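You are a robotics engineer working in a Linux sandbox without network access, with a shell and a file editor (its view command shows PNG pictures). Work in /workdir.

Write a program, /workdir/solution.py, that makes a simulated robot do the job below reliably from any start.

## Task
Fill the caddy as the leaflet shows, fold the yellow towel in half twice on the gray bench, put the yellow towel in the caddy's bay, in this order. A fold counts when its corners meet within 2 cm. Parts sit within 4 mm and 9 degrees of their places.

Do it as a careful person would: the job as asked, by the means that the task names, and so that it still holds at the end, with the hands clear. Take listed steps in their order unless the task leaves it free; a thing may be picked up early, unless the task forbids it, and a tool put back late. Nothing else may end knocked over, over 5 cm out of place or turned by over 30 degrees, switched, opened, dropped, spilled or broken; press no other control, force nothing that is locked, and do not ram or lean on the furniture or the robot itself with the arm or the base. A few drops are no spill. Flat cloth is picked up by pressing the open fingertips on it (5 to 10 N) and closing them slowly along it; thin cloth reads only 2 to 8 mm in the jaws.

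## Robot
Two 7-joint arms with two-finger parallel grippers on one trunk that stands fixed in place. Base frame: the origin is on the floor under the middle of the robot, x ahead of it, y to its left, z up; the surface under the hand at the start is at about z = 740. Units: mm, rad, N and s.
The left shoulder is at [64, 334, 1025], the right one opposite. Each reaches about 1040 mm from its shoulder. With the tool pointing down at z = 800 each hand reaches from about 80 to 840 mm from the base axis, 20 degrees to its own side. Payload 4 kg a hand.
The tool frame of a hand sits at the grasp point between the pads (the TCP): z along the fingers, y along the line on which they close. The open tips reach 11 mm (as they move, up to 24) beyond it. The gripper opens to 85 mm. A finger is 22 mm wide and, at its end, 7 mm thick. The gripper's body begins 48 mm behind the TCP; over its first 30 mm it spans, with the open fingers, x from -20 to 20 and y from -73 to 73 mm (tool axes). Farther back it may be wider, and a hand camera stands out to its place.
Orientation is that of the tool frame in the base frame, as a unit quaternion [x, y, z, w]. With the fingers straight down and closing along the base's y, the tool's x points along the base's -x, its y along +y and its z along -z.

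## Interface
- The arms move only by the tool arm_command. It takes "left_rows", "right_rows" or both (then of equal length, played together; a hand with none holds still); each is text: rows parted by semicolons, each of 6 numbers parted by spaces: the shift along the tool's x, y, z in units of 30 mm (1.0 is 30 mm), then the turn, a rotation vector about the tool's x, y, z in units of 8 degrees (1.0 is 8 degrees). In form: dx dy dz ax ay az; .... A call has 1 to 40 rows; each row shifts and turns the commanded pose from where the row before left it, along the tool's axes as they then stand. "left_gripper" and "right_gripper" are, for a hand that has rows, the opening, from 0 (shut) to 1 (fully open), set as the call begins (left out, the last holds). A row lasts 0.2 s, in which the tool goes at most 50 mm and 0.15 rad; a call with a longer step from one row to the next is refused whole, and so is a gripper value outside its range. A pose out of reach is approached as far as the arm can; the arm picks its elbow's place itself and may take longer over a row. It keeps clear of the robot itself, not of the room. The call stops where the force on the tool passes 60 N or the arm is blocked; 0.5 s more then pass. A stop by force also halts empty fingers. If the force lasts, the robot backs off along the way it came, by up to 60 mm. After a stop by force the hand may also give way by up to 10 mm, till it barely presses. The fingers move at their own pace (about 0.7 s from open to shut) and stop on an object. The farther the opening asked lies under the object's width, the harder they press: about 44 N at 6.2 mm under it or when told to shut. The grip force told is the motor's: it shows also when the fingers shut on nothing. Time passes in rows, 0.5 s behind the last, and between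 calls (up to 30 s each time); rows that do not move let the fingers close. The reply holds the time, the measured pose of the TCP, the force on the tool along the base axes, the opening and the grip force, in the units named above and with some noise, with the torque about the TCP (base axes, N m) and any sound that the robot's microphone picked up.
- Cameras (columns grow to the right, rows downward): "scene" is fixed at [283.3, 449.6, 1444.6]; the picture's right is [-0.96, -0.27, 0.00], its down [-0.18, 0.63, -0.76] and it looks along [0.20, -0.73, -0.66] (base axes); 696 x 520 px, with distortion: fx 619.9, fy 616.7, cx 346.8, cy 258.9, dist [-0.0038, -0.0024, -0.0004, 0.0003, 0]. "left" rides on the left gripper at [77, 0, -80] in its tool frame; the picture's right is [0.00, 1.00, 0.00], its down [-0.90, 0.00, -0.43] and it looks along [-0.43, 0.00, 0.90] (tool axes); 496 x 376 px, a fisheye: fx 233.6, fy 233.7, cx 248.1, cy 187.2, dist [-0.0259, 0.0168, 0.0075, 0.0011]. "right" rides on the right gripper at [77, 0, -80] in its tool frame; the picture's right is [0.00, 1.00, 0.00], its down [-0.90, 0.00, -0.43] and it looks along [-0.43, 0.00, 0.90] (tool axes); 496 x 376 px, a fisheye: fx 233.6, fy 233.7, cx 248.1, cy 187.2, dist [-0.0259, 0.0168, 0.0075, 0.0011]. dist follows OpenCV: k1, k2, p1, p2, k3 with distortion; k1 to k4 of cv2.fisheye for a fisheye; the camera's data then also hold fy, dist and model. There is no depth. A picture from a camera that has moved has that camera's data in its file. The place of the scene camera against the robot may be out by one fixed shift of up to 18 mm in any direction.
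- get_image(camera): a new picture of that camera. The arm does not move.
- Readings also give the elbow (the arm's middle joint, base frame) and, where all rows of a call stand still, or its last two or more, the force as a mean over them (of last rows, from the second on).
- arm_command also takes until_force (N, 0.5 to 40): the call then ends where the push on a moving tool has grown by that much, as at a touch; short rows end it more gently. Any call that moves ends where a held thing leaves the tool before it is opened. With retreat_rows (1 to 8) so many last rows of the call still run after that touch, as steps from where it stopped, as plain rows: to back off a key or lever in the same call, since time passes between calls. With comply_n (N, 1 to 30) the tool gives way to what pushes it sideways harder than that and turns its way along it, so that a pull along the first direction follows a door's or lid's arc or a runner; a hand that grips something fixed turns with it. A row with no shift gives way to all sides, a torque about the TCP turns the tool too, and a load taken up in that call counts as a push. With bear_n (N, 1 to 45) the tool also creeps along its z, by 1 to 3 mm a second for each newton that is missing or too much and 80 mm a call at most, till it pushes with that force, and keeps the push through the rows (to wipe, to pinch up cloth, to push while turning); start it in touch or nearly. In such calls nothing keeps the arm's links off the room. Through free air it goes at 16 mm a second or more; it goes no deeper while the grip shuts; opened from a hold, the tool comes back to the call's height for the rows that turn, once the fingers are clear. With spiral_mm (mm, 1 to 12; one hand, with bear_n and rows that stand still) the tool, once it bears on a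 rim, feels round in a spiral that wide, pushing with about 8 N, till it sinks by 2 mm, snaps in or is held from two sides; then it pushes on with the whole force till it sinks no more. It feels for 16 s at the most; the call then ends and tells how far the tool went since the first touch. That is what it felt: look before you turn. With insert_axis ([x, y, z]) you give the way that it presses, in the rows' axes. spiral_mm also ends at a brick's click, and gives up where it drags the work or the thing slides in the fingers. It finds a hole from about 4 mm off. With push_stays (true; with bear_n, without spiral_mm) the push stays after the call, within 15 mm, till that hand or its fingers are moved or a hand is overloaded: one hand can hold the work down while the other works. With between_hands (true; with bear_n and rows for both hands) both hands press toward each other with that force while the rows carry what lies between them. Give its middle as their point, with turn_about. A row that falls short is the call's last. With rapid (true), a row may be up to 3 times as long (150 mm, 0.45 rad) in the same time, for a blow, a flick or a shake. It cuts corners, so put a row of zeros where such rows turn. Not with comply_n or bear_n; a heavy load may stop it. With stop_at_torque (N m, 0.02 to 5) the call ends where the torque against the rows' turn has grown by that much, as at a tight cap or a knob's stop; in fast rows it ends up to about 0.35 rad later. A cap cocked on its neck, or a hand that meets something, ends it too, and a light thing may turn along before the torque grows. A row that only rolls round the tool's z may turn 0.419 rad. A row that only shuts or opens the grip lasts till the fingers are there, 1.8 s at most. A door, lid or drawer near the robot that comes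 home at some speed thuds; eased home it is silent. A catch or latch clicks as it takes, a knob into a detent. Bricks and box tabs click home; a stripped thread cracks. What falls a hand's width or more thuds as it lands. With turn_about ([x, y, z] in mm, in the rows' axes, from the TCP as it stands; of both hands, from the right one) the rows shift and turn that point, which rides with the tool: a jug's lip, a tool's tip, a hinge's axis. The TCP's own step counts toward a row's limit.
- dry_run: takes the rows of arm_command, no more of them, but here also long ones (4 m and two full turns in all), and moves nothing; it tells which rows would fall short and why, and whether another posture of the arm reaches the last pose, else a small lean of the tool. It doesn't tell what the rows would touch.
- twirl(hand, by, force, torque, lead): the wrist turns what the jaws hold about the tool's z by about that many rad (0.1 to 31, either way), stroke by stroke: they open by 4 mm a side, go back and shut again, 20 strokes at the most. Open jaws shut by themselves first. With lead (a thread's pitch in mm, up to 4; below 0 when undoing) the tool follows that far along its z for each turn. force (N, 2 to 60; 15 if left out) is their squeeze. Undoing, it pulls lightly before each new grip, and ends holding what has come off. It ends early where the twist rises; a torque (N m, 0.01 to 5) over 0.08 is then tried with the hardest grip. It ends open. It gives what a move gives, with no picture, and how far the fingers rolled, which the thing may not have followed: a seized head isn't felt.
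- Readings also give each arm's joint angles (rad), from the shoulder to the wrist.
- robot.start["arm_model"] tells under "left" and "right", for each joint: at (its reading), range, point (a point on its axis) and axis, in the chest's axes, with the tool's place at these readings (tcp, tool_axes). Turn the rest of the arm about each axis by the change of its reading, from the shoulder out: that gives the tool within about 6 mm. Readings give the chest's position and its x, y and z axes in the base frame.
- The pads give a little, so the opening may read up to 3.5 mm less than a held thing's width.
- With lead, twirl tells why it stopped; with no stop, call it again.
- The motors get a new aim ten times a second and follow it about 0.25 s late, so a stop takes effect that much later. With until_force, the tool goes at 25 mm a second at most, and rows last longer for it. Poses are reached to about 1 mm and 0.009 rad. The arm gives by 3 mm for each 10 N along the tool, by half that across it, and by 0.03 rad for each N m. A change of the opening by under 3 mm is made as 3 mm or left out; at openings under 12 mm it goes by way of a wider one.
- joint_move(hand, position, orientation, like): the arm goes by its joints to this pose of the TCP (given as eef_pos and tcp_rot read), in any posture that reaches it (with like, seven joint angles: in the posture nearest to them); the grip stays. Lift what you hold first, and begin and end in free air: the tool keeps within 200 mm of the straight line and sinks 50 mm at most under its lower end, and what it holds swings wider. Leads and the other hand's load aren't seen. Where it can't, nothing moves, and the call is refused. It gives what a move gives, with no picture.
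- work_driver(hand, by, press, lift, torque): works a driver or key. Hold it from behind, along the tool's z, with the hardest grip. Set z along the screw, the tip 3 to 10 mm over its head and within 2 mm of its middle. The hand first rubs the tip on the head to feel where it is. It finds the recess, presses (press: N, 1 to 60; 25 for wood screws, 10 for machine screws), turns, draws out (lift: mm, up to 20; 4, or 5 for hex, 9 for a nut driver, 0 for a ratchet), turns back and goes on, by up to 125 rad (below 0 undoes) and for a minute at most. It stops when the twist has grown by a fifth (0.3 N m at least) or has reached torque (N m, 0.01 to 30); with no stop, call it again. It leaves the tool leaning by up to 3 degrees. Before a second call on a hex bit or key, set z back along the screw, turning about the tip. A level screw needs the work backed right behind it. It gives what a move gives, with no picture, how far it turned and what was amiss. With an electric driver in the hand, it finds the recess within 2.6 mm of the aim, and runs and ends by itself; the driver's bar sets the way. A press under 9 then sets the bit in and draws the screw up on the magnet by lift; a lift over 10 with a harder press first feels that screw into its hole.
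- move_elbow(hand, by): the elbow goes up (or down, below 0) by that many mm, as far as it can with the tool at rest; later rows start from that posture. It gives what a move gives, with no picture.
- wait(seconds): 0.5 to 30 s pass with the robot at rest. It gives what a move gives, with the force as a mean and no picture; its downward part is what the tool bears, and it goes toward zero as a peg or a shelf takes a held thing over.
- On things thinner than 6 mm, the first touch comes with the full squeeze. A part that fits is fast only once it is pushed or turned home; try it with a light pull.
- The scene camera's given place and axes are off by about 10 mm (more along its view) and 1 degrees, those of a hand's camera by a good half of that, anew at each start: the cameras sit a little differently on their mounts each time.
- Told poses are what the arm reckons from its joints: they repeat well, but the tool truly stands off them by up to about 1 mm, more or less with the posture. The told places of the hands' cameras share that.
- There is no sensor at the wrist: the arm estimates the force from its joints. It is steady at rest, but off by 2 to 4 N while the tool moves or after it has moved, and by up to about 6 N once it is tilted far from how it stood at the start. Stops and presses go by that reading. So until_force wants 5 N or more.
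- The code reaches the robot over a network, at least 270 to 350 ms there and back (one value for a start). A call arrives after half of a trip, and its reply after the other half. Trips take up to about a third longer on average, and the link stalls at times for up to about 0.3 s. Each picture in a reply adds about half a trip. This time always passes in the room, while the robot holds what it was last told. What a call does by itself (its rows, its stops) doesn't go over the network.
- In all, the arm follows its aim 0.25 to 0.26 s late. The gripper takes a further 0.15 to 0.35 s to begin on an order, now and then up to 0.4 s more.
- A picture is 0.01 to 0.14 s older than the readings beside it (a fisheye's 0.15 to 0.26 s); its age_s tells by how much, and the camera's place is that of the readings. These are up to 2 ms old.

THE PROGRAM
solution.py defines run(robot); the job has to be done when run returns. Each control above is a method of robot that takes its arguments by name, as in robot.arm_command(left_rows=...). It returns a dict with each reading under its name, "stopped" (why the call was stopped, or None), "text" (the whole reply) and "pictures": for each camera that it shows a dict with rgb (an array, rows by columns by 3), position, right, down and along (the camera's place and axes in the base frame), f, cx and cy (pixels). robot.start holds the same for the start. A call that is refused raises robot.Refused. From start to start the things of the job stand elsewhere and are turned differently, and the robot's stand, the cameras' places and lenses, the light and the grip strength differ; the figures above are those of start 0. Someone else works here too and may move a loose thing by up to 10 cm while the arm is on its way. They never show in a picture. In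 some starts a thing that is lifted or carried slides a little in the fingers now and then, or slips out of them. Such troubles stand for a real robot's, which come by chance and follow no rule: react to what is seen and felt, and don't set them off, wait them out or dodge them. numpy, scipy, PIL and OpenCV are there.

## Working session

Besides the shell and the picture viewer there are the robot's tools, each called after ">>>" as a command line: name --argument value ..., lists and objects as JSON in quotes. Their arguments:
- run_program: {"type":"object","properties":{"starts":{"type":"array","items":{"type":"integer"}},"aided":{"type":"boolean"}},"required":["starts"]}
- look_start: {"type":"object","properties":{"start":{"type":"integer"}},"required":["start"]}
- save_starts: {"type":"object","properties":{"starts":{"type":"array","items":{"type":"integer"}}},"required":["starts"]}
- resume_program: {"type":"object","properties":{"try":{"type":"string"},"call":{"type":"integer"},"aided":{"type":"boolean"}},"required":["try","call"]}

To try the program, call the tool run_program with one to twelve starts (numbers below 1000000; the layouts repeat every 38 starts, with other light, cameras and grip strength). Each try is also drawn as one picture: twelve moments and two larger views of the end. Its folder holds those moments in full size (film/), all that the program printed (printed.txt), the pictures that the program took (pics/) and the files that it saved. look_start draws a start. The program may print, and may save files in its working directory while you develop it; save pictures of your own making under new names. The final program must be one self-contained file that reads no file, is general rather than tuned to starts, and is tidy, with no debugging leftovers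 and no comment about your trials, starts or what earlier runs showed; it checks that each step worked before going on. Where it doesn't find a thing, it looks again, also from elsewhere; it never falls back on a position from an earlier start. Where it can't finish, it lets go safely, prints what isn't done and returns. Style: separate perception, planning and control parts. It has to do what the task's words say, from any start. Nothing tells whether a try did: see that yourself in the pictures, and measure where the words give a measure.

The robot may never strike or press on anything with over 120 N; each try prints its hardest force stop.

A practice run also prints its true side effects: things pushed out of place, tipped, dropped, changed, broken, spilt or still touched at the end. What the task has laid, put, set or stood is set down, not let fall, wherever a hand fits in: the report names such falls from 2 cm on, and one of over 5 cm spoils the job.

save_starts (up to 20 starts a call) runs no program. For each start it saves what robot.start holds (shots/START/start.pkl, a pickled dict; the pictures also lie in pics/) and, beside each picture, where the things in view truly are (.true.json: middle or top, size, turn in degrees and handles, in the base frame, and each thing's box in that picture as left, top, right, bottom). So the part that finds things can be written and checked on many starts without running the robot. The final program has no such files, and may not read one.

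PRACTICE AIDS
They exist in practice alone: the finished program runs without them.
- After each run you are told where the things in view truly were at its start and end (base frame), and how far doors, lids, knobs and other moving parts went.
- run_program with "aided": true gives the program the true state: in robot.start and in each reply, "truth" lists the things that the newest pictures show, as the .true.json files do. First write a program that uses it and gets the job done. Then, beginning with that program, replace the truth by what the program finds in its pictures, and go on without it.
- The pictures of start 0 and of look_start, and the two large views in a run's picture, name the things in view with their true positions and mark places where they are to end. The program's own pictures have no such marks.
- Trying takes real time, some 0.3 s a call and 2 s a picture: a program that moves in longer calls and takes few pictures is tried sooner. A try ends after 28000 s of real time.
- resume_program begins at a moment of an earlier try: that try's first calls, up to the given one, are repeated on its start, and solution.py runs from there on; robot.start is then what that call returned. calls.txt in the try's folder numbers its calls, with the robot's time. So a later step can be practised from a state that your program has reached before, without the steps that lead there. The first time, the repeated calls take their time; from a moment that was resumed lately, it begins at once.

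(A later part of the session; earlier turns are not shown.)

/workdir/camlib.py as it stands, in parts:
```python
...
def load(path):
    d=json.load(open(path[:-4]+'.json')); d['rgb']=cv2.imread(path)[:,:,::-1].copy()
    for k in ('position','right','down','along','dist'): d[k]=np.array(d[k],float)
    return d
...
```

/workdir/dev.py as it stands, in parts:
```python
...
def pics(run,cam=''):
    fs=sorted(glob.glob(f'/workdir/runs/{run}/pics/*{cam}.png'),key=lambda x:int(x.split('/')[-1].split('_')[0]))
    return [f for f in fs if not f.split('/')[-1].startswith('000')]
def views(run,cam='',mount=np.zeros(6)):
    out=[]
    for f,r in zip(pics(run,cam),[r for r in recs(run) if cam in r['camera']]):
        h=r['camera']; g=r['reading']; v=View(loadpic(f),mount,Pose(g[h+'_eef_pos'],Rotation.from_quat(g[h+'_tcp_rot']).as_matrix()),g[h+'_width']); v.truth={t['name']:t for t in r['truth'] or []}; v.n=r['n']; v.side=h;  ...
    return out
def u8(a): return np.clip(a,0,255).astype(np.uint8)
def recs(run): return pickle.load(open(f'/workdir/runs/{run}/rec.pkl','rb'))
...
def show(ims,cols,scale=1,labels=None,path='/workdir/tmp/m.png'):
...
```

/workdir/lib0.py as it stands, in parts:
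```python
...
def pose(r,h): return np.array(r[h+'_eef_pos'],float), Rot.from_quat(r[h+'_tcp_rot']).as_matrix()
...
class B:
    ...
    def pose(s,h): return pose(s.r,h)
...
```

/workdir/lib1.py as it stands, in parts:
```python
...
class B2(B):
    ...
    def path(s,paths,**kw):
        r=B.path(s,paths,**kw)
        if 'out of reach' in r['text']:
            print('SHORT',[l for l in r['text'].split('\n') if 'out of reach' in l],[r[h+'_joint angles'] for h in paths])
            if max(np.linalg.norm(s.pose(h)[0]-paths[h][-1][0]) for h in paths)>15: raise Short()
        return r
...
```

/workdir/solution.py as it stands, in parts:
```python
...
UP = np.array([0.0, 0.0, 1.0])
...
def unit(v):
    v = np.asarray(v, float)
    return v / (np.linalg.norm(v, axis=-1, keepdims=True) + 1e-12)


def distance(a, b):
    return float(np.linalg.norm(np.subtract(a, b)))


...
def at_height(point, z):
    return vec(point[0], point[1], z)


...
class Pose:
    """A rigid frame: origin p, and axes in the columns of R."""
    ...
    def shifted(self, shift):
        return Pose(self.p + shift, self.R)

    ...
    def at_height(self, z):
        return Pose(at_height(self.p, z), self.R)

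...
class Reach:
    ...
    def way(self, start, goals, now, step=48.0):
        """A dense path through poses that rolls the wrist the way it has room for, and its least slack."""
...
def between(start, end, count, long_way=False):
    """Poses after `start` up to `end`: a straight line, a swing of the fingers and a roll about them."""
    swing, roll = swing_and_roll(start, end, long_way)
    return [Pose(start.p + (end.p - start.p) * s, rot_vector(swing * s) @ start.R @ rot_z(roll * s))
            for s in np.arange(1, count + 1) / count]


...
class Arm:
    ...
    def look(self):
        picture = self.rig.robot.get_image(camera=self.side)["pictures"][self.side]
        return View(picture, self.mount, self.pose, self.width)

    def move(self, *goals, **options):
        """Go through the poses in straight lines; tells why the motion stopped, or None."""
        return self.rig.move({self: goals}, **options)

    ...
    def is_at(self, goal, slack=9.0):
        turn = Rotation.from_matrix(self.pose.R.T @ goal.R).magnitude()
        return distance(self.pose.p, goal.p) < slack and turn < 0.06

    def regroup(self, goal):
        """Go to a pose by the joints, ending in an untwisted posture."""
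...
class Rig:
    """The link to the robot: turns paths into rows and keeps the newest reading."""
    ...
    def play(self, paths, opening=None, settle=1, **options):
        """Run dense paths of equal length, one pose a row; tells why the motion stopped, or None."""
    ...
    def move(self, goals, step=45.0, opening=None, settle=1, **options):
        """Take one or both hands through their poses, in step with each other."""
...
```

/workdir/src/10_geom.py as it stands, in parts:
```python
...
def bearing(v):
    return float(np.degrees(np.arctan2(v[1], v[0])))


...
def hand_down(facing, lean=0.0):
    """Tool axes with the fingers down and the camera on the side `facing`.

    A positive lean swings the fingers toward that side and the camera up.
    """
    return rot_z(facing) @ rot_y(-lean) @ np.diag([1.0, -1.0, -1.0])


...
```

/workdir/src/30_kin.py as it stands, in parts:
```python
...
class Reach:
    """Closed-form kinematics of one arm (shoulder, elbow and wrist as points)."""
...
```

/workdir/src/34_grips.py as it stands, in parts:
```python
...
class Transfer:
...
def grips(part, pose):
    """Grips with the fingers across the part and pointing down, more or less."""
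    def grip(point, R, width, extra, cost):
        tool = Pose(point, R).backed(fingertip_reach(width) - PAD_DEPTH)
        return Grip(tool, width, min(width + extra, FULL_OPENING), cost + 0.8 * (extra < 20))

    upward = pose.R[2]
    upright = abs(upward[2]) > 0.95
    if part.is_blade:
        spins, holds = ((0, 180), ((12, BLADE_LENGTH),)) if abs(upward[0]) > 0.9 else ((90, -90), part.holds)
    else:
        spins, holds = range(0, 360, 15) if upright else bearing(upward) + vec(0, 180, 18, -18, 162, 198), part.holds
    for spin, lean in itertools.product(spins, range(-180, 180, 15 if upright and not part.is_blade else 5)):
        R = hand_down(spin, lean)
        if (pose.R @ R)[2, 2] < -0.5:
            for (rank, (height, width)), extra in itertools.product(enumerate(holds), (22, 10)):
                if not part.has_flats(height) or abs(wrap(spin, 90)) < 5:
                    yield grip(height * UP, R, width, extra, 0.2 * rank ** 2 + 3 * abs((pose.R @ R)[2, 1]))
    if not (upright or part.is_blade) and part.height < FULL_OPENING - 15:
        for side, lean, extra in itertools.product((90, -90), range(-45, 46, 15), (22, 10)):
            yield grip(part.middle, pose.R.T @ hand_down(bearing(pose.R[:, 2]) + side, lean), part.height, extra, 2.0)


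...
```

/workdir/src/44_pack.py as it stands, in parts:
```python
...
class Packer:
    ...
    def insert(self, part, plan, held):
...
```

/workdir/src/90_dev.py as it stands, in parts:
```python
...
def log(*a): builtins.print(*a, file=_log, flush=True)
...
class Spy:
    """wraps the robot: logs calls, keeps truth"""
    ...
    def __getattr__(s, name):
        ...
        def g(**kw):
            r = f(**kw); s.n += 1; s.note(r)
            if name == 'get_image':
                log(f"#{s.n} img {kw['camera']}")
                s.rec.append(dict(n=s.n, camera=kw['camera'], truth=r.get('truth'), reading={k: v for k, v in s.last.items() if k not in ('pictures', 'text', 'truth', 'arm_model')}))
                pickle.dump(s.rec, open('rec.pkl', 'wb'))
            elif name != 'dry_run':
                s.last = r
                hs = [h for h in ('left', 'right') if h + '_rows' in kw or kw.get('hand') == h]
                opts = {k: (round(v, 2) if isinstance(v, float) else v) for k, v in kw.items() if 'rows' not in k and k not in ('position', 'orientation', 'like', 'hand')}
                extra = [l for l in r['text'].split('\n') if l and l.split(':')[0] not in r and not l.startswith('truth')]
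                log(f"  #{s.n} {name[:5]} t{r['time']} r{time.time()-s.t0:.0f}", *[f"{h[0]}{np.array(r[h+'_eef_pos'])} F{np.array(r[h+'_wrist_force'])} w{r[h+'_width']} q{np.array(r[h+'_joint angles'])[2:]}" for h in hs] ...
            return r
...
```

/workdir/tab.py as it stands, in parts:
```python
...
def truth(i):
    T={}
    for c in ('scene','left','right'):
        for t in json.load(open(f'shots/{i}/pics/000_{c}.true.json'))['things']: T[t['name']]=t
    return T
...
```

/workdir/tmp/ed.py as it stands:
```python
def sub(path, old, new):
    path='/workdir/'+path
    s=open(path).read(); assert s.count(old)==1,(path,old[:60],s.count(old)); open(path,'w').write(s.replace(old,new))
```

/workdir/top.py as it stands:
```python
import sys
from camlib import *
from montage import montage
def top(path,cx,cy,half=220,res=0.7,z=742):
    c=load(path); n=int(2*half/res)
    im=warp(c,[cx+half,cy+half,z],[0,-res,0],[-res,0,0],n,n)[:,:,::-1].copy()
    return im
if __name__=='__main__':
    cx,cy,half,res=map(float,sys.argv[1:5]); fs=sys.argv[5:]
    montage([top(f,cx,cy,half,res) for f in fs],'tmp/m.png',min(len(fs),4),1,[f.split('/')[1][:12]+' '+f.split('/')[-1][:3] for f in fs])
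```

```bash
cd /workdir; python3 - <<'EOF'
import sys; sys.path.insert(0,'tmp')
from ed import sub
sub('src/34_grips.py','''        for side, lean, extra in itertools.product((90, -90), range(-45, 46, 15), (22, 10)):
            yield grip(part.middle, pose.R.T @ hand_down(bearing(pose.R[:, 2]) + side, lean), part.height, extra, 2.0)
''','''        for side, lean, aside, extra in itertools.product((90, -90), range(-45, 46, 15), (0, 6, -6), (22, 10)):
            R = pose.R.T @ hand_down(bearing(pose.R[:, 2]) + side, lean)
            yield grip(part.middle + aside * R[:, 0], R, part.height, extra, 2 + abs(aside) / 6)
''')
EOF
python3 tmp/v3.py | sed -n 7p | cut -c1-300; ls runs/010_start7 runs/009_start7; cat lib1.py | head -150; wc -l lib0.py lib1.py sheet.py top.py
```

```text
[(np.float64(8.2), '  10/15', 52.0, 74.0), (np.float64(9.0), '  10/15', 52.0, 62.0)] Transfer(grip=Grip(tool=<dev.Pose object at 0x7fb95484a2d0>, width=52.0, opening=74.0, cost=3.0), start=<dev.Pose object at 0x7fb954823ef0>, target=<dev.Pose object at 0x7fb954888d10>, cost=np.float64(9.946460774654
runs/009_start7:
calls.txt
film
film.png
log.txt
pics
printed.txt
solution.py

runs/010_start7:
calls.txt
film
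film.png
log.txt
pics
printed.txt
solution.py
class Short(Exception): pass
class B2(B):
    def __init__(s,robot):
        B.__init__(s,robot); st=robot.start
        if 'arm_model' not in st: print('no arm model'); st=pickle.load(open('/workdir/shots/0/start.pkl','rb'))
        s.K={h:Chain(st['arm_model'][h],np.array(st['chest position'])) for h in ('left','right')}
    def path(s,paths,**kw):
        r=B.path(s,paths,**kw)
        if 'out of reach' in r['text']:
            print('SHORT',[l for l in r['text'].split('\n') if 'out of reach' in l],[r[h+'_joint angles'] for h in paths])
            if max(np.linalg.norm(s.pose(h)[0]-paths[h][-1][0]) for h in paths)>15: raise Short()
        return r
    def travel(s,h,p,R):
        q=s.K[h].ik(np.array(p,float),R)
        if q is None or s.K[h].margin(q).min()<0: print('no ik',p,q); raise Short()
        s.jm(h,p,R,like=[float(x) for x in q]); print('    like',np.round(q,2).tolist())
def project(c,P):
    Q=(np.asarray(P,float)-c['position'])@np.array([c['right'],c['down'],c['along']]).T
    r=np.hypot(Q[...,0],Q[...,1])+1e-9; th=np.arctan2(r,Q[...,2]); k=c['dist']; t2=th*th
    d=th*(1+t2*(k[0]+t2*(k[1]+t2*(k[2]+t2*k[3]))))/r
    return np.stack([Q[...,0]*d*c['f']+c['cx'],Q[...,1]*d*c['fy']+c['cy']],-1)
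def towel_outline(c,centre,half=330,res=1.0):
    n=int(2*half/res); g=(np.arange(n)-n/2)*res
    X,Y=np.meshgrid(centre[0]+g,centre[1]+g)
    m=project(c,np.stack([X,Y,np.full_like(X,742)],-1)).astype(np.float32)
    im=cv2.remap(cv2.GaussianBlur(c['rgb'],(3,3),0.6),m[...,0],m[...,1],cv2.INTER_LINEAR).astype(float)+1
    r,gg,b=im[...,0],im[...,1],im[...,2]
    mask=((b/gg<0.58)&(gg/r>0.66)&(gg/r<1.05)&(r>45)).astype(np.uint8)
    mask=cv2.morphologyEx(mask,cv2.MORPH_OPEN,np.ones((3,3),np.uint8))
    cs,_=cv2.findContours(mask,cv2.RETR_EXTERNAL,cv2.CHAIN_APPROX_NONE)
    cnt=max(cs,key=cv2.contourArea)[:,0].astype(float)
    return (cnt-n/2)*res+np.array(centre[:2])
def arms_of(out,i,L=28):
    n=len(out); res=[]
    for sg in (1,-1):
        j=i
        while np.linalg.norm(out[j%n]-out[i])<L and abs(j-i)<n/2: j+=sg
        res.append((out[j%n]-out[i])/np.linalg.norm(out[j%n]-out[i]))
    return res
def bisector(out,i):
    a,b=arms_of(out,i); d=a+b
    return d/np.linalg.norm(d),np.degrees(np.arccos(np.clip(a@b,-1,1)))
def ang(v): return np.degrees(np.arctan2(v[1],v[0]))
def wrap(a): return (a+180)%360-180
def pinch2(b,h,xy,yaw,opening=0.5,force=8,z0=785,pitch=0):
    R=nat(yaw,pitch)
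    b.go(h,[xy[0],xy[1],850],R,grip=opening)
    b.go(h,[xy[0],xy[1],z0],R)
    b.go(h,[xy[0],xy[1],750],R,until_force=6,step=10)
    b.still(h,4,grip=0,bear_n=force)
def near_yaw(yaw,ref): return yaw if abs(wrap(yaw-ref))<=90 else wrap(yaw+180)
def look_down(b,h,xy,yaw,z=1060,pitch=0,grip=1.0,joint=False):
    R=nat(yaw,pitch); p=V(xy[0],xy[1],z)-(27+pitch*4)*dirv(yaw)
    if joint: b.travel(h,p,R)
    else: b.go(h,p,R,grip=grip,tail=1)
    return b.look(h)
def rays(c,uv):
    uv=np.asarray(uv,float); x=(uv[...,0]-c['cx'])/c['f']; y=(uv[...,1]-c['cy'])/c['fy']
    rd=np.hypot(x,y)+1e-9; th=rd.copy(); k=c['dist']
    for _ in range(10):
        t2=th*th; th=rd/(1+t2*(k[0]+t2*(k[1]+t2*(k[2]+t2*k[3]))))
    return np.stack([np.sin(th)*x/rd,np.sin(th)*y/rd,np.cos(th)],-1)@np.array([c['right'],c['down'],c['along']])
def lowest_ray(c,top):
    im=cv2.GaussianBlur(c['rgb'],(3,3),0.6).astype(float)+1
    r,gg,b=im[...,0],im[...,1],im[...,2]
    mask=((b/gg<0.5)&(gg/r>0.6)&(gg/r<1.05)&(r>35)).astype(np.uint8)
    mask=cv2.morphologyEx(mask,cv2.MORPH_OPEN,np.ones((2,2),np.uint8))
    n,lab,st,_=cv2.connectedComponentsWithStats(mask)
    k=1+np.argmax(st[1:,4]); v,u=np.nonzero(lab==k)
    d=rays(c,np.c_[u,v]); i=np.argsort(d[:,2])[:4]
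    d=d[i].mean(0); return c['position'],d/np.linalg.norm(d)
def meet(rs):
    A=sum(np.eye(3)-np.outer(d,d) for o,d in rs); B_=sum((np.eye(3)-np.outer(d,d))@o for o,d in rs)
    p=np.linalg.solve(A,B_); return p,max(np.linalg.norm(np.cross(p-o,d)) for o,d in rs)
YAW={'left':-70,'right':70}
def other(h): return 'left' if h=='right' else 'right'
def run2(b,ws,**kw): return b.path({h:[w[h] for w in ws] for h in ('left','right')},**kw)
def pinch3(b,h,xy,yaw,opening=0.5,force=8,z0=785,pitch=0):
    R=ori(yaw,pitch)
    b.go(h,[xy[0],xy[1],850],R,grip=opening)
    b.go(h,[xy[0],xy[1],z0],R)
    b.go(h,[xy[0],xy[1],750],R,until_force=6,step=10)
    b.still(h,4,grip=0,bear_n=force)
    print('pinch',h,b.r[h+'_width'],b.r[h+'_finger_force'])
def take_lowest(b,h,ztip):
    y=YAW[h]; R=ori(y,90); o=other(h); top=b.pose(o)[0]; side=dirv(y+90)
    b.travel(h,V(top[0],top[1],ztip+24)-190*dirv(y)-55*side,R)
    O,d=lowest_ray(b.look(h),top)
    z=O[2]+d[2]*np.linalg.norm((top-O)[:2])/np.linalg.norm(d[:2])
    if abs(z-ztip)>30:
        b.rel(o,[0,0,min(ztip-z,20)],tail=4); O,d=lowest_ray(b.look(h),top)
    rs=[(O,d)]; top=b.pose(o)[0]
    b.rel(h,110*side,tail=1); rs.append(lowest_ray(b.look(h),top))
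    k,gap=meet(rs); print('tip',k,gap)
    b.go(h,k+V(0,0,24)-80*dirv(y),R,tail=1); rs.append(lowest_ray(b.look(h),top))
    k,gap=meet(rs); print('tip',k,gap,'hang',np.linalg.norm(k-top))
    b.go(h,k+V(0,0,24)-3*dirv(y),R,step=25,tail=1)
    b.still(h,1,grip=0); b.look(h); print('grab',b.r[h+'_width'],b.r[h+'_finger_force'])
    return np.linalg.norm(b.pose(h)[0]-top)
def swing(b,M,L,pitch):
    pl,pr=b.pose('left')[0],b.pose('right')[0]; ws=[]; u0=(pl-pr)/np.linalg.norm(pl-pr)
    P0={h:np.degrees(np.arccos(-b.pose(h)[1][2,2])) for h in YAW}
    for a in (0.25,0.5,0.75,1):
        u=u0*(1-a)+a*V(0,1,0); u/=np.linalg.norm(u); m=(pl+pr)/2*(1-a)+a*M
        ws.append({h:(m+s*u*L/2,ori(YAW[h],P0[h]*(1-a)+a*pitch)) for h,s in (('left',1),('right',-1))})
    return ws
   79 lib0.py
  106 lib1.py
    7 sheet.py
   10 top.py
  202 total
```

View /workdir/runs/009_start7/film.png

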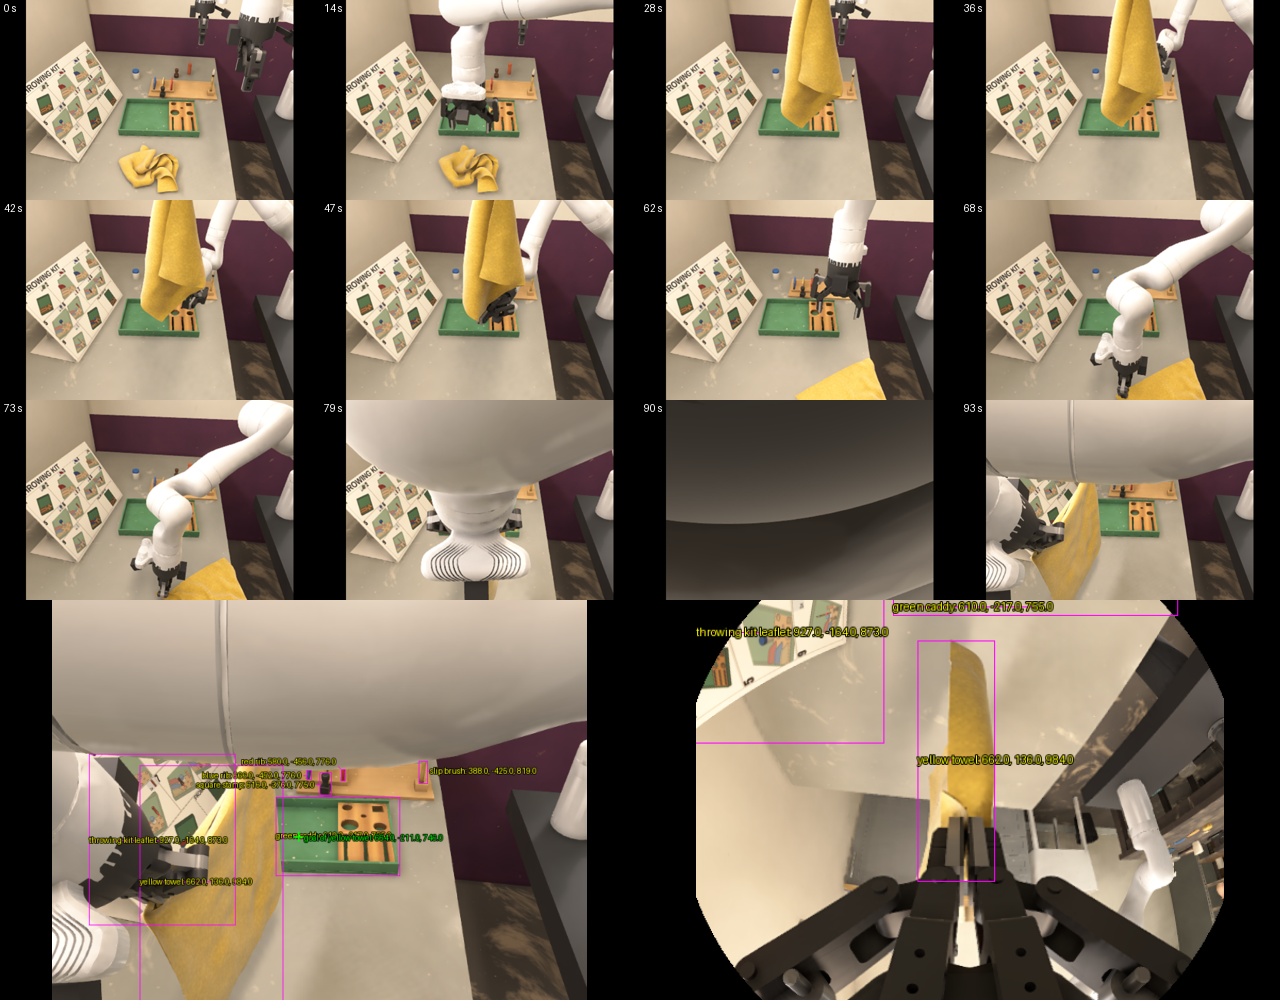

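```bash
cd /workdir; sed -n '/^def run(/,$p' runs/009_start7/solution.py; sed -n '/^def run(/,$p' runs/010_start7/solution.py; tail -12 runs/010_start7/calls.txt | cut -c1-160; ls runs/010_start7/pics; python3 - <<'EOF'
from dev import *
fs=pics('010_start7'); show([cv2.imread(f)[:,:,::-1] for f in fs[-3:]],3,0.8,[f[-14:] for f in fs[-3:]])
EOF
```

```text
def run(robot):
    b=B2(robot)
    c=b.look('right')
    bench=b.thing('gray bench')['top']; cad=[610,-215]
    X=bench[0]-200; Y0=cad[1]+106+70; Yc=Y0+170
    out=towel_outline(c,[X,Yc])
    i=np.argmax(out[:,0]); d,a=bisector(out,i); print('vertex',out[i],a,d)
    pinch3(b,'right',out[i]+20*d,near_yaw(ang(d),120),0.45)
    b.still('right',1,grip=0)
    pl,pr=b.pose('left')[0],b.pose('right')[0]; L=np.linalg.norm(pl-pr); print('L',L)
    def both(x,z,L,pitch=15): return {'left':(V(x,Yc+L/2,z),ori(-80,pitch)),'right':(V(x,Yc-L/2,z),ori(100,pitch))}
    run2(b,[{'left':(pl+V(0,0,120),None),'right':(pr+V(0,0,120),None)},both(X+20,1020,L-20,25),both(X+20,1120,L-20,35)],tail=3)
    b.look('right')
    for k in range(7):
        run2(b,[both(X+20,1120,L-10+10*k,35)],tail=3); F=np.array(b.r['left_wrist_force'])-b.r['right_wrist_force']; print('L',L-10+10*k,F,b.r['left_width'],b.r['right_width'])
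        if k==0: F0=F
        if abs(F[1]-F0[1])>8: break
    L=L-10+10*k-8
    b.look('right')
    run2(b,[both(X+200,1090,L,30),both(X+200,1060,L,30),both(X+110,1010,L,25),both(X-110,800,L,10),both(X-150,775,L,10)],step=30,tail=2)
    b.look('right')
    run2(b,[both(X-150,775,L,10)],left_gripper=0.5,right_gripper=0.5,tail=3)
    run2(b,[both(X-160,900,L+60,10),both(X-160,1000,L+200,10)],left_gripper=0.5,right_gripper=0.5)
    b.go('left',[X-30,Yc+20,1060],ori(-90,0),grip=1,tail=1)
    out=towel_outline(b.look('left'),[X,Yc])
def run(robot):
    b=B2(robot)
    X=535; Yc=131; L=286
    def both(x,z,L,pitch=15,lean=0): return {'left':(V(x,Yc+L/2,z),Ry(-lean)@ori(-90,pitch)),'right':(V(x,Yc-L/2,z),Ry(-lean)@ori(90,pitch))}
    run2(b,[both(X+200,1050,L,20,35),both(X+200,1030,L,20,35)],tail=2); b.look('right')
    run2(b,[both(X+110,980,L,20,35),both(X-90,800,L,10,25),both(X-140,772,L,10,20)],step=30,tail=2)
    b.look('right')
    run2(b,[both(X-140,772,L,10,20)],left_gripper=0.3,right_gripper=0.3,tail=3)
    run2(b,[both(X-170,830,L+20,10,10),both(X-160,1000,L+300,10)])
    b.go('left',[X-30,Yc+20,1060],ori(-90,0),grip=1,tail=1)
    out=towel_outline(b.look('left'),[X,Yc])
37 86.3 s arm_command
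38 88.0 s arm_command
39 89.6 s arm_command
40 89.9 s get_image
41 92.7 s arm_command
42 93.0 s get_image
43 97.6 s arm_command
44 97.9 s get_image
45 100.2 s arm_command
46 102.6 s arm_command
47 105.0 s arm_command
48 105.3 s get_image
055_right.json
055_right.png
058_right.json
058_right.png
061_right.json
061_right.png
066_left.json
066_left.png
```

View /workdir/tmp/m.png

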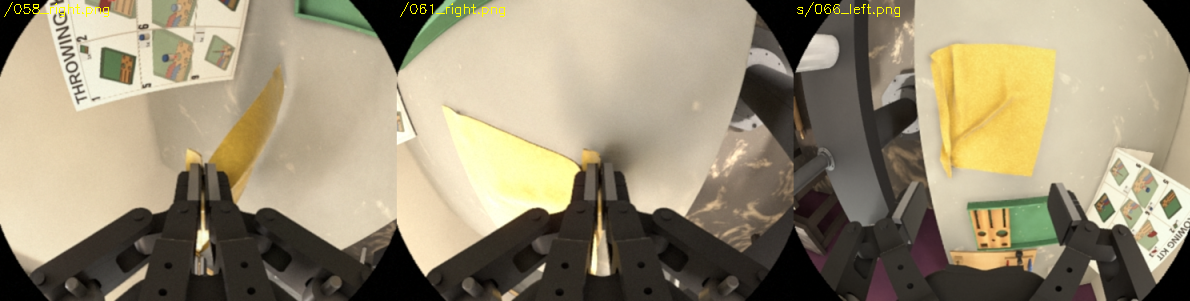

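```bash
cd /workdir; cat > exp/_tw.py <<'EOF'
def corners(spy): return np.array(spy.truth['yellow towel']['own_corners'] if 'own_corners' in spy.truth['yellow towel'] else [v for k, v in spy.truth['yellow towel'].items() if 'corner' in k][0], float)
def print(*a): log('!!', *a)
def go1(arm, pose, opening=None):
    path, slack = arm.reach.way(arm.aim, pose if isinstance(pose, list) else [pose], arm.joints)
    arm.run(path, opening)
    if not arm.is_at(path[-1]): print('regroup', arm.side, slack); arm.regroup(path[-1])
def both(rig, pairs, **kw):
    return rig.move({rig.left: [p[0] for p in pairs], rig.right: [p[1] for p in pairs]}, **kw)
def still2(rig, rows, opening=None, **kw):
    return rig.play({a: [a.aim] * rows for a in (rig.left, rig.right)}, opening, 0, **kw)
def state(spy, rig, tag):
    C = corners(spy); t = spy.truth['yellow towel']
    print(tag, 'w', rig.left.width, rig.right.width, 'C', C.round().astype(int).tolist(), [v for k, v in t.items() if 'open' in k])
EOF
cat > build.sh <<'EOF'
#!/bin/bash
# build.sh [experiment...]: concatenate the sources into solution.py
cd /workdir
if [ -n "$1" ]; then cat $(ls src/[0-8]*.py) src/90_dev.py $(for e in "$@"; do echo exp/$e.py; done) > solution.py; else cat $(ls src/[0-8]*.py) > solution.py; fi
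python3 -m py_compile solution.py && wc -l solution.py
EOF
cat > exp/t1.py <<'EOF'
def run(robot):
    spy = Spy(robot); rig = Rig(spy); L, R = rig.left, rig.right
    L.look(); log(spy.truth['yellow towel']); C = corners(spy)
    far = C[np.argsort(-C[:, 0])[:2]]; a, b = far[np.argsort(-far[:, 1])]
    u = unit(at_height(a - b, 0)); n = np.cross(u, UP); f = bearing(u); print('edge', distance(a, b), f)
    op = 32
    def at(c, s, inset, side, z): return Pose(at_height(c - n * (inset + op / 2) - s * u * side, z), hand_down(f if s > 0 else f + 180))
    gl, gr = at(a, 1, 8, 12, 768), at(b, -1, 1, 12, 768)
    go1(L, gl.at_height(900), op); go1(R, gr.at_height(900), op)
    both(rig, [(gl, gr)], step=30)
    still2(rig, 3, bear_n=7); L.look(); R.look()
    still2(rig, 4, 0, bear_n=7); state(spy, rig, 'pinched'); L.look(); R.look()
    Y = (gl.p[1] + gr.p[1]) / 2; W = distance(gl.p, gr.p)
    def P(x, z, w=W): return Pose([x, Y + w / 2, z], hand_down(90)), Pose([x, Y - w / 2, z], hand_down(-90))
    both(rig, [P(680, 800)], step=15, opening=0); state(spy, rig, 'lifted'); L.look(); R.look()
    both(rig, [P(600, 960), P(600, 1070), P(720, 1070)], step=25, settle=4); state(spy, rig, 'hang'); L.look(); R.look()
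    both(rig, [P(720, 1025), P(670, 985), P(480, 800), P(420, 775)], step=25, settle=2); state(spy, rig, 'laid'); L.look(); R.look()
    C = corners(spy); far = C[np.argsort(-C[:, 0])[:2]]; a, b = far[np.argsort(-far[:, 1])]
    u = unit(at_height(a - b, 0)); n = np.cross(u, UP); f = bearing(u)
    el, er = at(a, 1, 8, 12, 768), at(b, -1, 1, 12, 768); sl, sr = L.aim, R.aim
    arc = [tuple(between(s, e, 12)[k].shifted(UP * 100 * np.sin(np.pi * (k + 1) / 12) ** 0.8) for s, e in ((sl, el), (sr, er))) for k in range(11)] + [(el.at_height(772), er.at_height(772))]
    both(rig, arc, step=30, settle=2); state(spy, rig, 'folded'); L.look(); R.look()
    still2(rig, 3, op); state(spy, rig, 'opened'); L.look(); R.look()
    both(rig, [(L.aim.shifted(60 * UP), R.aim.shifted(60 * UP))], step=20); state(spy, rig, 'up'); L.look(); R.look()
    both(rig, [(Pose([560, 450, 1000], hand_down(90)), Pose([600, 60, 1000], hand_down(-90, 15)))], opening=85); state(spy, rig, 'end'); R.look()
EOF
./build.sh _tw t1
cat > lg.sh <<'EOF'
#!/bin/bash
# lg.sh RUN [pattern]: summary lines of a run's log
d=$(ls -d /workdir/runs/$1* | head -${3:-9}); for r in $d; do echo "== ${r##*/}"; grep -- "${2:-^!!}" $r/log.txt | cut -c1-200; done
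EOF
chmod +x lg.sh
```

```text
2032 solution.py
```

>>> resume_program --try "010_start7" --call 48 --aided true

```text
start 7: the program ran to its end; ended at 144 s after 30 calls; force stops 0; side effects: none; picture: runs/018_start7/film.png
truly, at the start (base frame, mm): green caddy middle [610.0, -217.0, 755.0], turned -84.0 degrees; bamboo rib middle [623.0, -454.0, 776.0], turned -87.0 degrees; blue rib middle [666.0, -452.0, 776.0], turned -87.0 degrees; red rib middle [580.0, -456.0, 776.0], turned -87.0 degrees; slip jar middle [785.0, -543.0, 765.0], turned -40.0 degrees; texture roller middle [496.0, -630.0, 773.0], turned 53.0 degrees; round stamp middle [565.0, -584.0, 766.0], turned 108.0 degrees; square stamp middle [616.0, -376.0, 775.0], turned -11.0 degrees; slip brush middle [388.0, -425.0, 819.0], turned -87.0 degrees; yellow towel middle [596.0, 51.0, 758.0], its own corners [[558.0, 61.0, 743.0], [508.0, 123.0, 764.0], [673.0, 19.0, 741.0], [651.0, -46.0, 748.0]], 24% lying open; gray bench top [735.0, -170.0, 740.0], turned -90.0 degrees; caddy's bay top [664.0, -211.0, 746.0], turned -84.0 degrees; drying board middle [525.0, -459.0, 754.0], turned -87.0 degrees
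truly, at the end (base frame, mm): green caddy middle [610.0, -217.0, 755.0], turned -84.0 degrees; blue rib middle [666.0, -452.0, 776.0], turned -87.0 degrees; red rib middle [580.0, -456.0, 776.0], turned -87.0 degrees; slip jar middle [785.0, -543.0, 765.0], turned -40.0 degrees; texture roller middle [496.0, -630.0, 773.0], turned 53.0 degrees; round stamp middle [565.0, -584.0, 766.0], turned 108.0 degrees; square stamp middle [616.0, -376.0, 775.0], turned -11.0 degrees; slip brush middle [388.0, -425.0, 819.0], turned -87.0 degrees; yellow towel middle [619.0, 1.0, 755.0], its own corners [[705.0, -50.0, 744.0], [712.0, -71.0, 741.0], [654.0, -30.0, 741.0], [510.0, 93.0, 744.0]], 30% lying open; gray bench top [735.0, -170.0, 740.0], turned -90.0 degrees; caddy's bay top [664.0, -211.0, 746.0], turned -84.0 degrees; throwing kit leaflet middle [927.0, -164.0, 873.0], turned -96.0 degrees
```

```bash
cd /workdir; cat runs/018_start7/log.txt | grep -v img | cut -c1-230
```

```text
{'name': 'yellow towel', 'centre': [497.0, 128.0, 744.0], 'corners': [[374.0, 267.0, 749.0], [399.0, -30.0, 754.0], [615.0, -35.0, 742.0], [646.0, 280.0, 741.0]], 'top_z': 767.0, 'own_corners': [[411.0, -30.0, 761.0], [615.0, -35.
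!! edge 316.5233008800458 84.37946617140803
  #2 arm_c t108.1 r4 l[621.7 271.7 900. ] F[ 0.4  0.4 -0.2] w31.9 q[-1.4  1.3 -2.1 -1.5  0.9] {'left_gripper': 0.38} 
  #3 arm_c t110.6 r6 r[599.7 -21.8 900. ] F[-0.7  1.1 -2.8] w31.9 q[ 0.5  1.  -0.4  1.3 -2. ] {'right_gripper': 0.38} 
  #4 arm_c t112.6 r10 l[620.9 270.7 768.5] F[-0.4 -0.7 -0.2] w31.9 q[-1.3  1.4 -1.9 -1.3  0.8] r[599.9 -21.1 768.4] F[ 1.5  1.5 -0.6] w31.9 q[ 0.5  1.1 -0.4  1.1 -1.9]  
  #5 arm_c t114.0 r12 l[621.3 270.9 765.6] F[-0.2 -1.5  5.8] w31.9 q[-1.3  1.4 -1.9 -1.3  0.8] r[600.6 -21.6 764.1] F[0.3 1.4 6. ] w32.5 q[ 0.4  1.1 -0.5  1.  -1.9] {'bear_n': 7} 
  #8 arm_c t121.3 r38 l[621.6 270.5 766.1] F[-1.6  0.6  6.8] w0.0 q[-1.3  1.4 -1.9 -1.3  0.8] r[600.8 -20.3 764.9] F[-1.   2.2  7. ] w2.9 q[ 0.4  1.1 -0.5  1.  -1.9] {'bear_n': 7, 'left_gripper': 0.0, 'right_gripper': 0.0} 
!! pinched w 0.0 2.9 C [[416, -25, 757], [600, -32, 742], [632, 281, 741], [373, 277, 745]] [0.81]
  #11 arm_c t124.5 r51 l[679.8 270.6 794.9] F[-0.2 -1.2 -3.1] w0.0 q[-1.2  1.1 -2.  -1.4  0.9] r[679.1 -22.  792.6] F[ 0.4  3.2 -0.1] w2.5 q[ 0.4  0.7 -0.4  1.3 -1.9] {'left_gripper': 0.0, 'right_gripper': 0.0} 
!! lifted w 0.0 2.5 C [[508, -59, 744], [680, -34, 770], [669, 278, 741], [387, 225, 744]] [0.86]
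  #14 arm_c t129.4 r67 l[ 647.7  271.3 1069.8] F[-1.4  0.1  0.2] w0.0 q[-1.4  0.7 -2.1 -1.9  1.1] r[ 628.3  -22.6 1069.7] F[ 1.1  0.2 -3.4] w2.5 q[ 0.4  0.  -0.4  2.1 -2.1]  
!! hang w 0.0 2.5 C [[723, -32, 799], [629, -34, 1046], [668, -20, 788], [508, 95, 741]] [0.23]
  #17 arm_c t131.6 r74 l[ 661.8  270.8 1060.6] F[-0.5  1.4  0.1] w0.0 q[-1.3  0.6 -2.1 -1.9  1.1] r[ 630.4  -23.  1067.2] F[ 1.8  0.9 -1.6] w2.5 q[ 0.4  0.  -0.4  2.1 -2.1]  
!! laid w 0.0 2.5 C [[712, -37, 793], [631, -35, 1044], [660, -29, 785], [509, 95, 741]] [0.24]
  #20 arm_c t133.8 r85 l[ 661.6  243.7 1069.7] F[0.6 2.1 1.3] w0.0 q[-1.3  0.6 -2.1 -1.9  1. ] r[ 631.5  -24.6 1071.3] F[ 1.2  0.8 -1.7] w2.5 q[ 0.4  0.  -0.4  2.1 -2. ]  
!! folded w 0.0 2.5 C [[704, -35, 794], [633, -36, 1048], [653, -31, 788], [509, 96, 741]] [0.24]
  #23 arm_c t136.8 r96 l[ 661.6  243.9 1069.9] F[0.7 1.7 1.3] w31.9 q[-1.3  0.6 -2.1 -1.9  1. ] r[ 631.5  -24.5 1071.3] F[ 1.1  1.  -1.5] w31.5 q[ 0.4  0.  -0.4  2.1 -2. ] {'left_gripper': 0.38, 'right_gripper': 0.38} 
!! opened w 31.9 31.5 C [[705, -50, 744], [712, -71, 741], [654, -30, 741], [510, 93, 744]] [0.3]
  #26 arm_c t140.9 r102 l[ 661.4  244.1 1089.6] F[ 1.2  0.7 -0.6] w31.9 q[-0.3  0.5 -2.9 -1.8  1.2] r[ 630.3  -25.  1075.2] F[ 0.9  1.2 -3.3] w31.5 q[ 0.4  0.  -0.4  2.1 -2. ]  
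!! up w 31.9 31.5 C [[705, -50, 744], [712, -71, 741], [654, -30, 741], [510, 93, 744]] [0.3]
  #29 arm_c t143.6 r107 l[ 628.4  312.  1060.9] F[-0.1 -0.5  0. ] w85.1 q[-0.6  0.9 -2.8 -1.6  1.3] r[ 621.2   -5.7 1055.1] F[ 0.5  1.1 -2.1] w84.7 q[ 0.4  0.  -0.4  2.  -2. ] {'left_gripper': 1.0, 'right_gripper': 1.0} 
!! end w 85.1 84.7 C [[705, -50, 744], [712, -71, 741], [654, -30, 741], [510, 93, 744]] [0.3]
```

View /workdir/runs/018_start7/film.png

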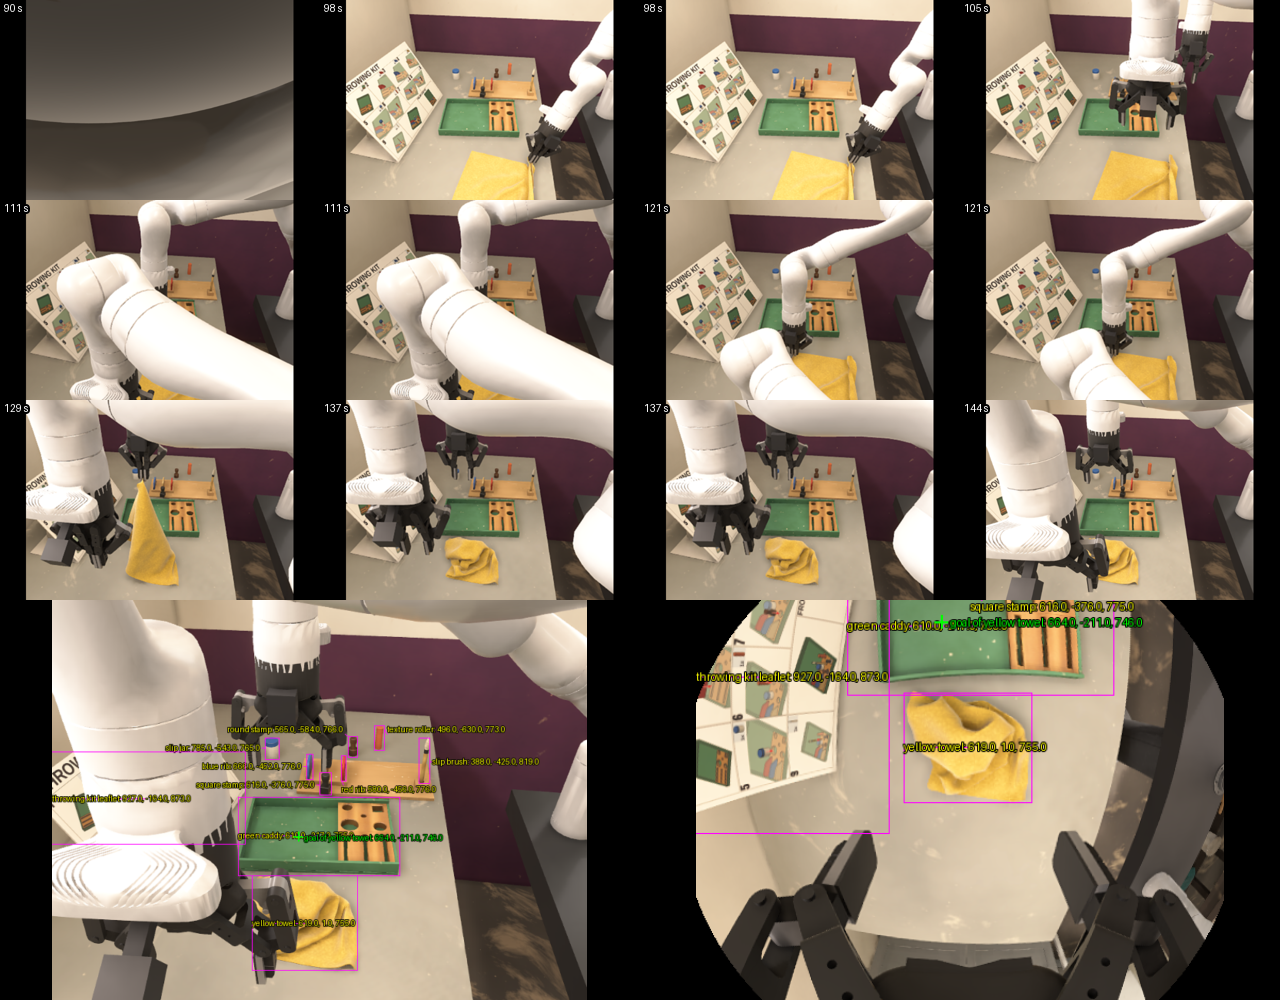

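```bash
cd /workdir; head -1 runs/018_start7/log.txt | cut -c200-; python3 - <<'EOF'
from dev import *
V=views('018_start7')
def z(v): return cv2.resize(u8(v.rgb[110:290,128:368]),None,fx=1.5,fy=1.5,interpolation=cv2.INTER_CUBIC)
show([z(v) for v in V[1:9:2]]+[z(v) for v in V[2:9:2]],4,1,[v.n for v in V[1:9:2]+V[2:9:2]])
EOF
```

```text
(no output)
```

View /workdir/tmp/m.png

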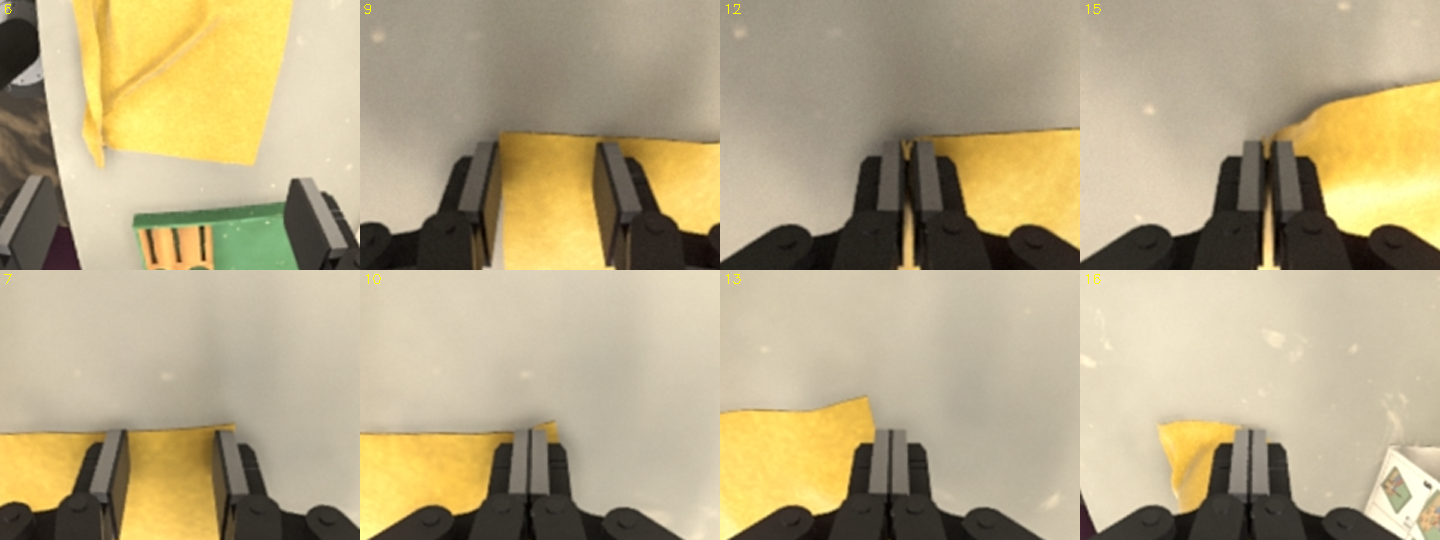

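```bash
cd /workdir; python3 - <<'EOF'
from dev import *
s=pickle.load(open('shots/7/start.pkl','rb')); r=Reach(s['arm_model']['right'],np.array(s['chest position'])); print(r.upper,r.fore,r.hand,r.shoulder,r.limit)
EOF
python3 - <<'EOF'
import sys; sys.path.insert(0,'/workdir/tmp')
from ed import sub
sub('dev.py','''    for f,r in zip(pics(run,cam),[r for r in recs(run) if cam in r['camera']]):''','''    rs=[r for r in recs(run) if cam in r['camera']]
    for f,r in zip(pics(run,cam)[-len(rs):],rs):''')
sub('src/90_dev.py','''                extra = [l for''','''                if 'out of reach' in r['text'] or 'fell short' in r['text']: log('!! SHORT', [l[:160] for l in r['text'].split('\\n') if 'reach' in l or 'short' in l][:1])
                extra = [l for''')
EOF
cat > exp/t2.py <<'EOF'
def run(robot):
    spy = Spy(robot); rig = Rig(spy); L, R = rig.left, rig.right
    L.look()
    trials = [(7, (32, 1, 12), (32, -4, 12)), (7, (44, -2, 12), (44, 9, 12)), (7, (25, -2, 12), (32, 4, 12)), (12, (32, -2, 12), (32, -2, 20)),
              (4, (32, -2, 12), (32, -2, 6)), (7, (36, -8, 12), (36, -2, 12)), (7, (50, -2, 20), (25, -4, 20)), (7, (32, -2, 6), (32, -2, 12))]
    for k, (force, *vs) in enumerate(trials):
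        C = corners(spy); far = C[np.argsort(-C[:, 0])[:2]]; a, b = far[np.argsort(-far[:, 1])]
        u = unit(at_height(a - b, 0)); n = np.cross(u, UP); f = bearing(u)
        def at(c, s, op, inset, side): return Pose(at_height(c - n * (inset + op / 2) - s * u * side, 767.5), hand_down(f if s > 0 else f + 180))
        g = at(a, 1, *vs[0]), at(b, -1, *vs[1])
        if k == 0:
            L.regroup(g[0].at_height(950)); go1(R, g[1].at_height(900))
        both(rig, [tuple(p.at_height(790) for p in g), g], step=20, left_gripper=vs[0][0] / 85, right_gripper=vs[1][0] / 85)
        still2(rig, 1, 0, bear_n=force) if k % 2 else (still2(rig, 2, bear_n=force), still2(rig, 1, 0, bear_n=force))
        w = L.width, R.width; z = L.pose.p[2], R.pose.p[2]
        both(rig, [tuple(p.at_height(795) for p in g)], step=15, opening=0); L.look(); R.look()
        C2 = corners(spy); idx = [int(np.argmin(np.linalg.norm(C - c, axis=1))) for c in (a, b)]
        held = [np.array([n, u * s, UP]) @ (C2[i] - arm.pose.p) for i, arm, s in zip(idx, (L, R), (1, -1))]; w2 = L.width, R.width
        both(rig, [tuple(p.at_height(769) for p in g)], step=15)
        still2(rig, 1, left_gripper=vs[0][0] / 85, right_gripper=vs[1][0] / 85)
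        both(rig, [tuple(p.at_height(800) for p in g)], step=15); R.look()
        C3 = corners(spy)
        for j in (0, 1): print(force, vs[j], 'z', z[j], 'w', w[j], w2[j], 'corner', held[j], 'after', np.array([n, u * (1 - 2 * j), UP]) @ (C3[idx[j]] - C[idx[j]]))
EOF
./build.sh _tw t2
```

```text
420.87997101311436 314.4621280854024 309.5004038769576 [  60.  -330.1 1024.7] [3.1 2.2 3.1 2.5 3.1 2.  3.1]
2031 solution.py
```

>>> resume_program --try "010_start7" --call 48 --aided true

```text
start 7: the program ran to its end; ended at 243 s after 79 calls; force stops 0; side effects: none; picture: runs/019_start7/film.png
truly, at the start (base frame, mm): green caddy middle [610.0, -217.0, 755.0], turned -84.0 degrees; bamboo rib middle [623.0, -454.0, 776.0], turned -87.0 degrees; blue rib middle [666.0, -452.0, 776.0], turned -87.0 degrees; red rib middle [580.0, -456.0, 776.0], turned -87.0 degrees; slip jar middle [785.0, -543.0, 765.0], turned -40.0 degrees; texture roller middle [496.0, -630.0, 773.0], turned 53.0 degrees; round stamp middle [565.0, -584.0, 766.0], turned 108.0 degrees; square stamp middle [616.0, -376.0, 775.0], turned -11.0 degrees; slip brush middle [388.0, -425.0, 819.0], turned -87.0 degrees; yellow towel middle [596.0, 51.0, 758.0], its own corners [[558.0, 61.0, 743.0], [508.0, 123.0, 764.0], [673.0, 19.0, 741.0], [651.0, -46.0, 748.0]], 24% lying open; gray bench top [735.0, -170.0, 740.0], turned -90.0 degrees; caddy's bay top [664.0, -211.0, 746.0], turned -84.0 degrees; drying board middle [525.0, -459.0, 754.0], turned -87.0 degrees
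truly, at the end (base frame, mm): green caddy middle [610.0, -217.0, 755.0], turned -84.0 degrees; blue rib middle [666.0, -452.0, 776.0], turned -87.0 degrees; texture roller middle [496.0, -630.0, 773.0], turned 53.0 degrees; round stamp middle [565.0, -584.0, 766.0], turned 108.0 degrees; yellow towel middle [575.0, 131.0, 744.0], its own corners [[493.0, -13.0, 746.0], [680.0, -9.0, 741.0], [711.0, 274.0, 741.0], [459.0, 293.0, 742.0]], 80% lying open; gray bench top [735.0, -170.0, 740.0], turned -90.0 degrees; throwing kit leaflet middle [927.0, -164.0, 873.0], turned -96.0 degrees
```

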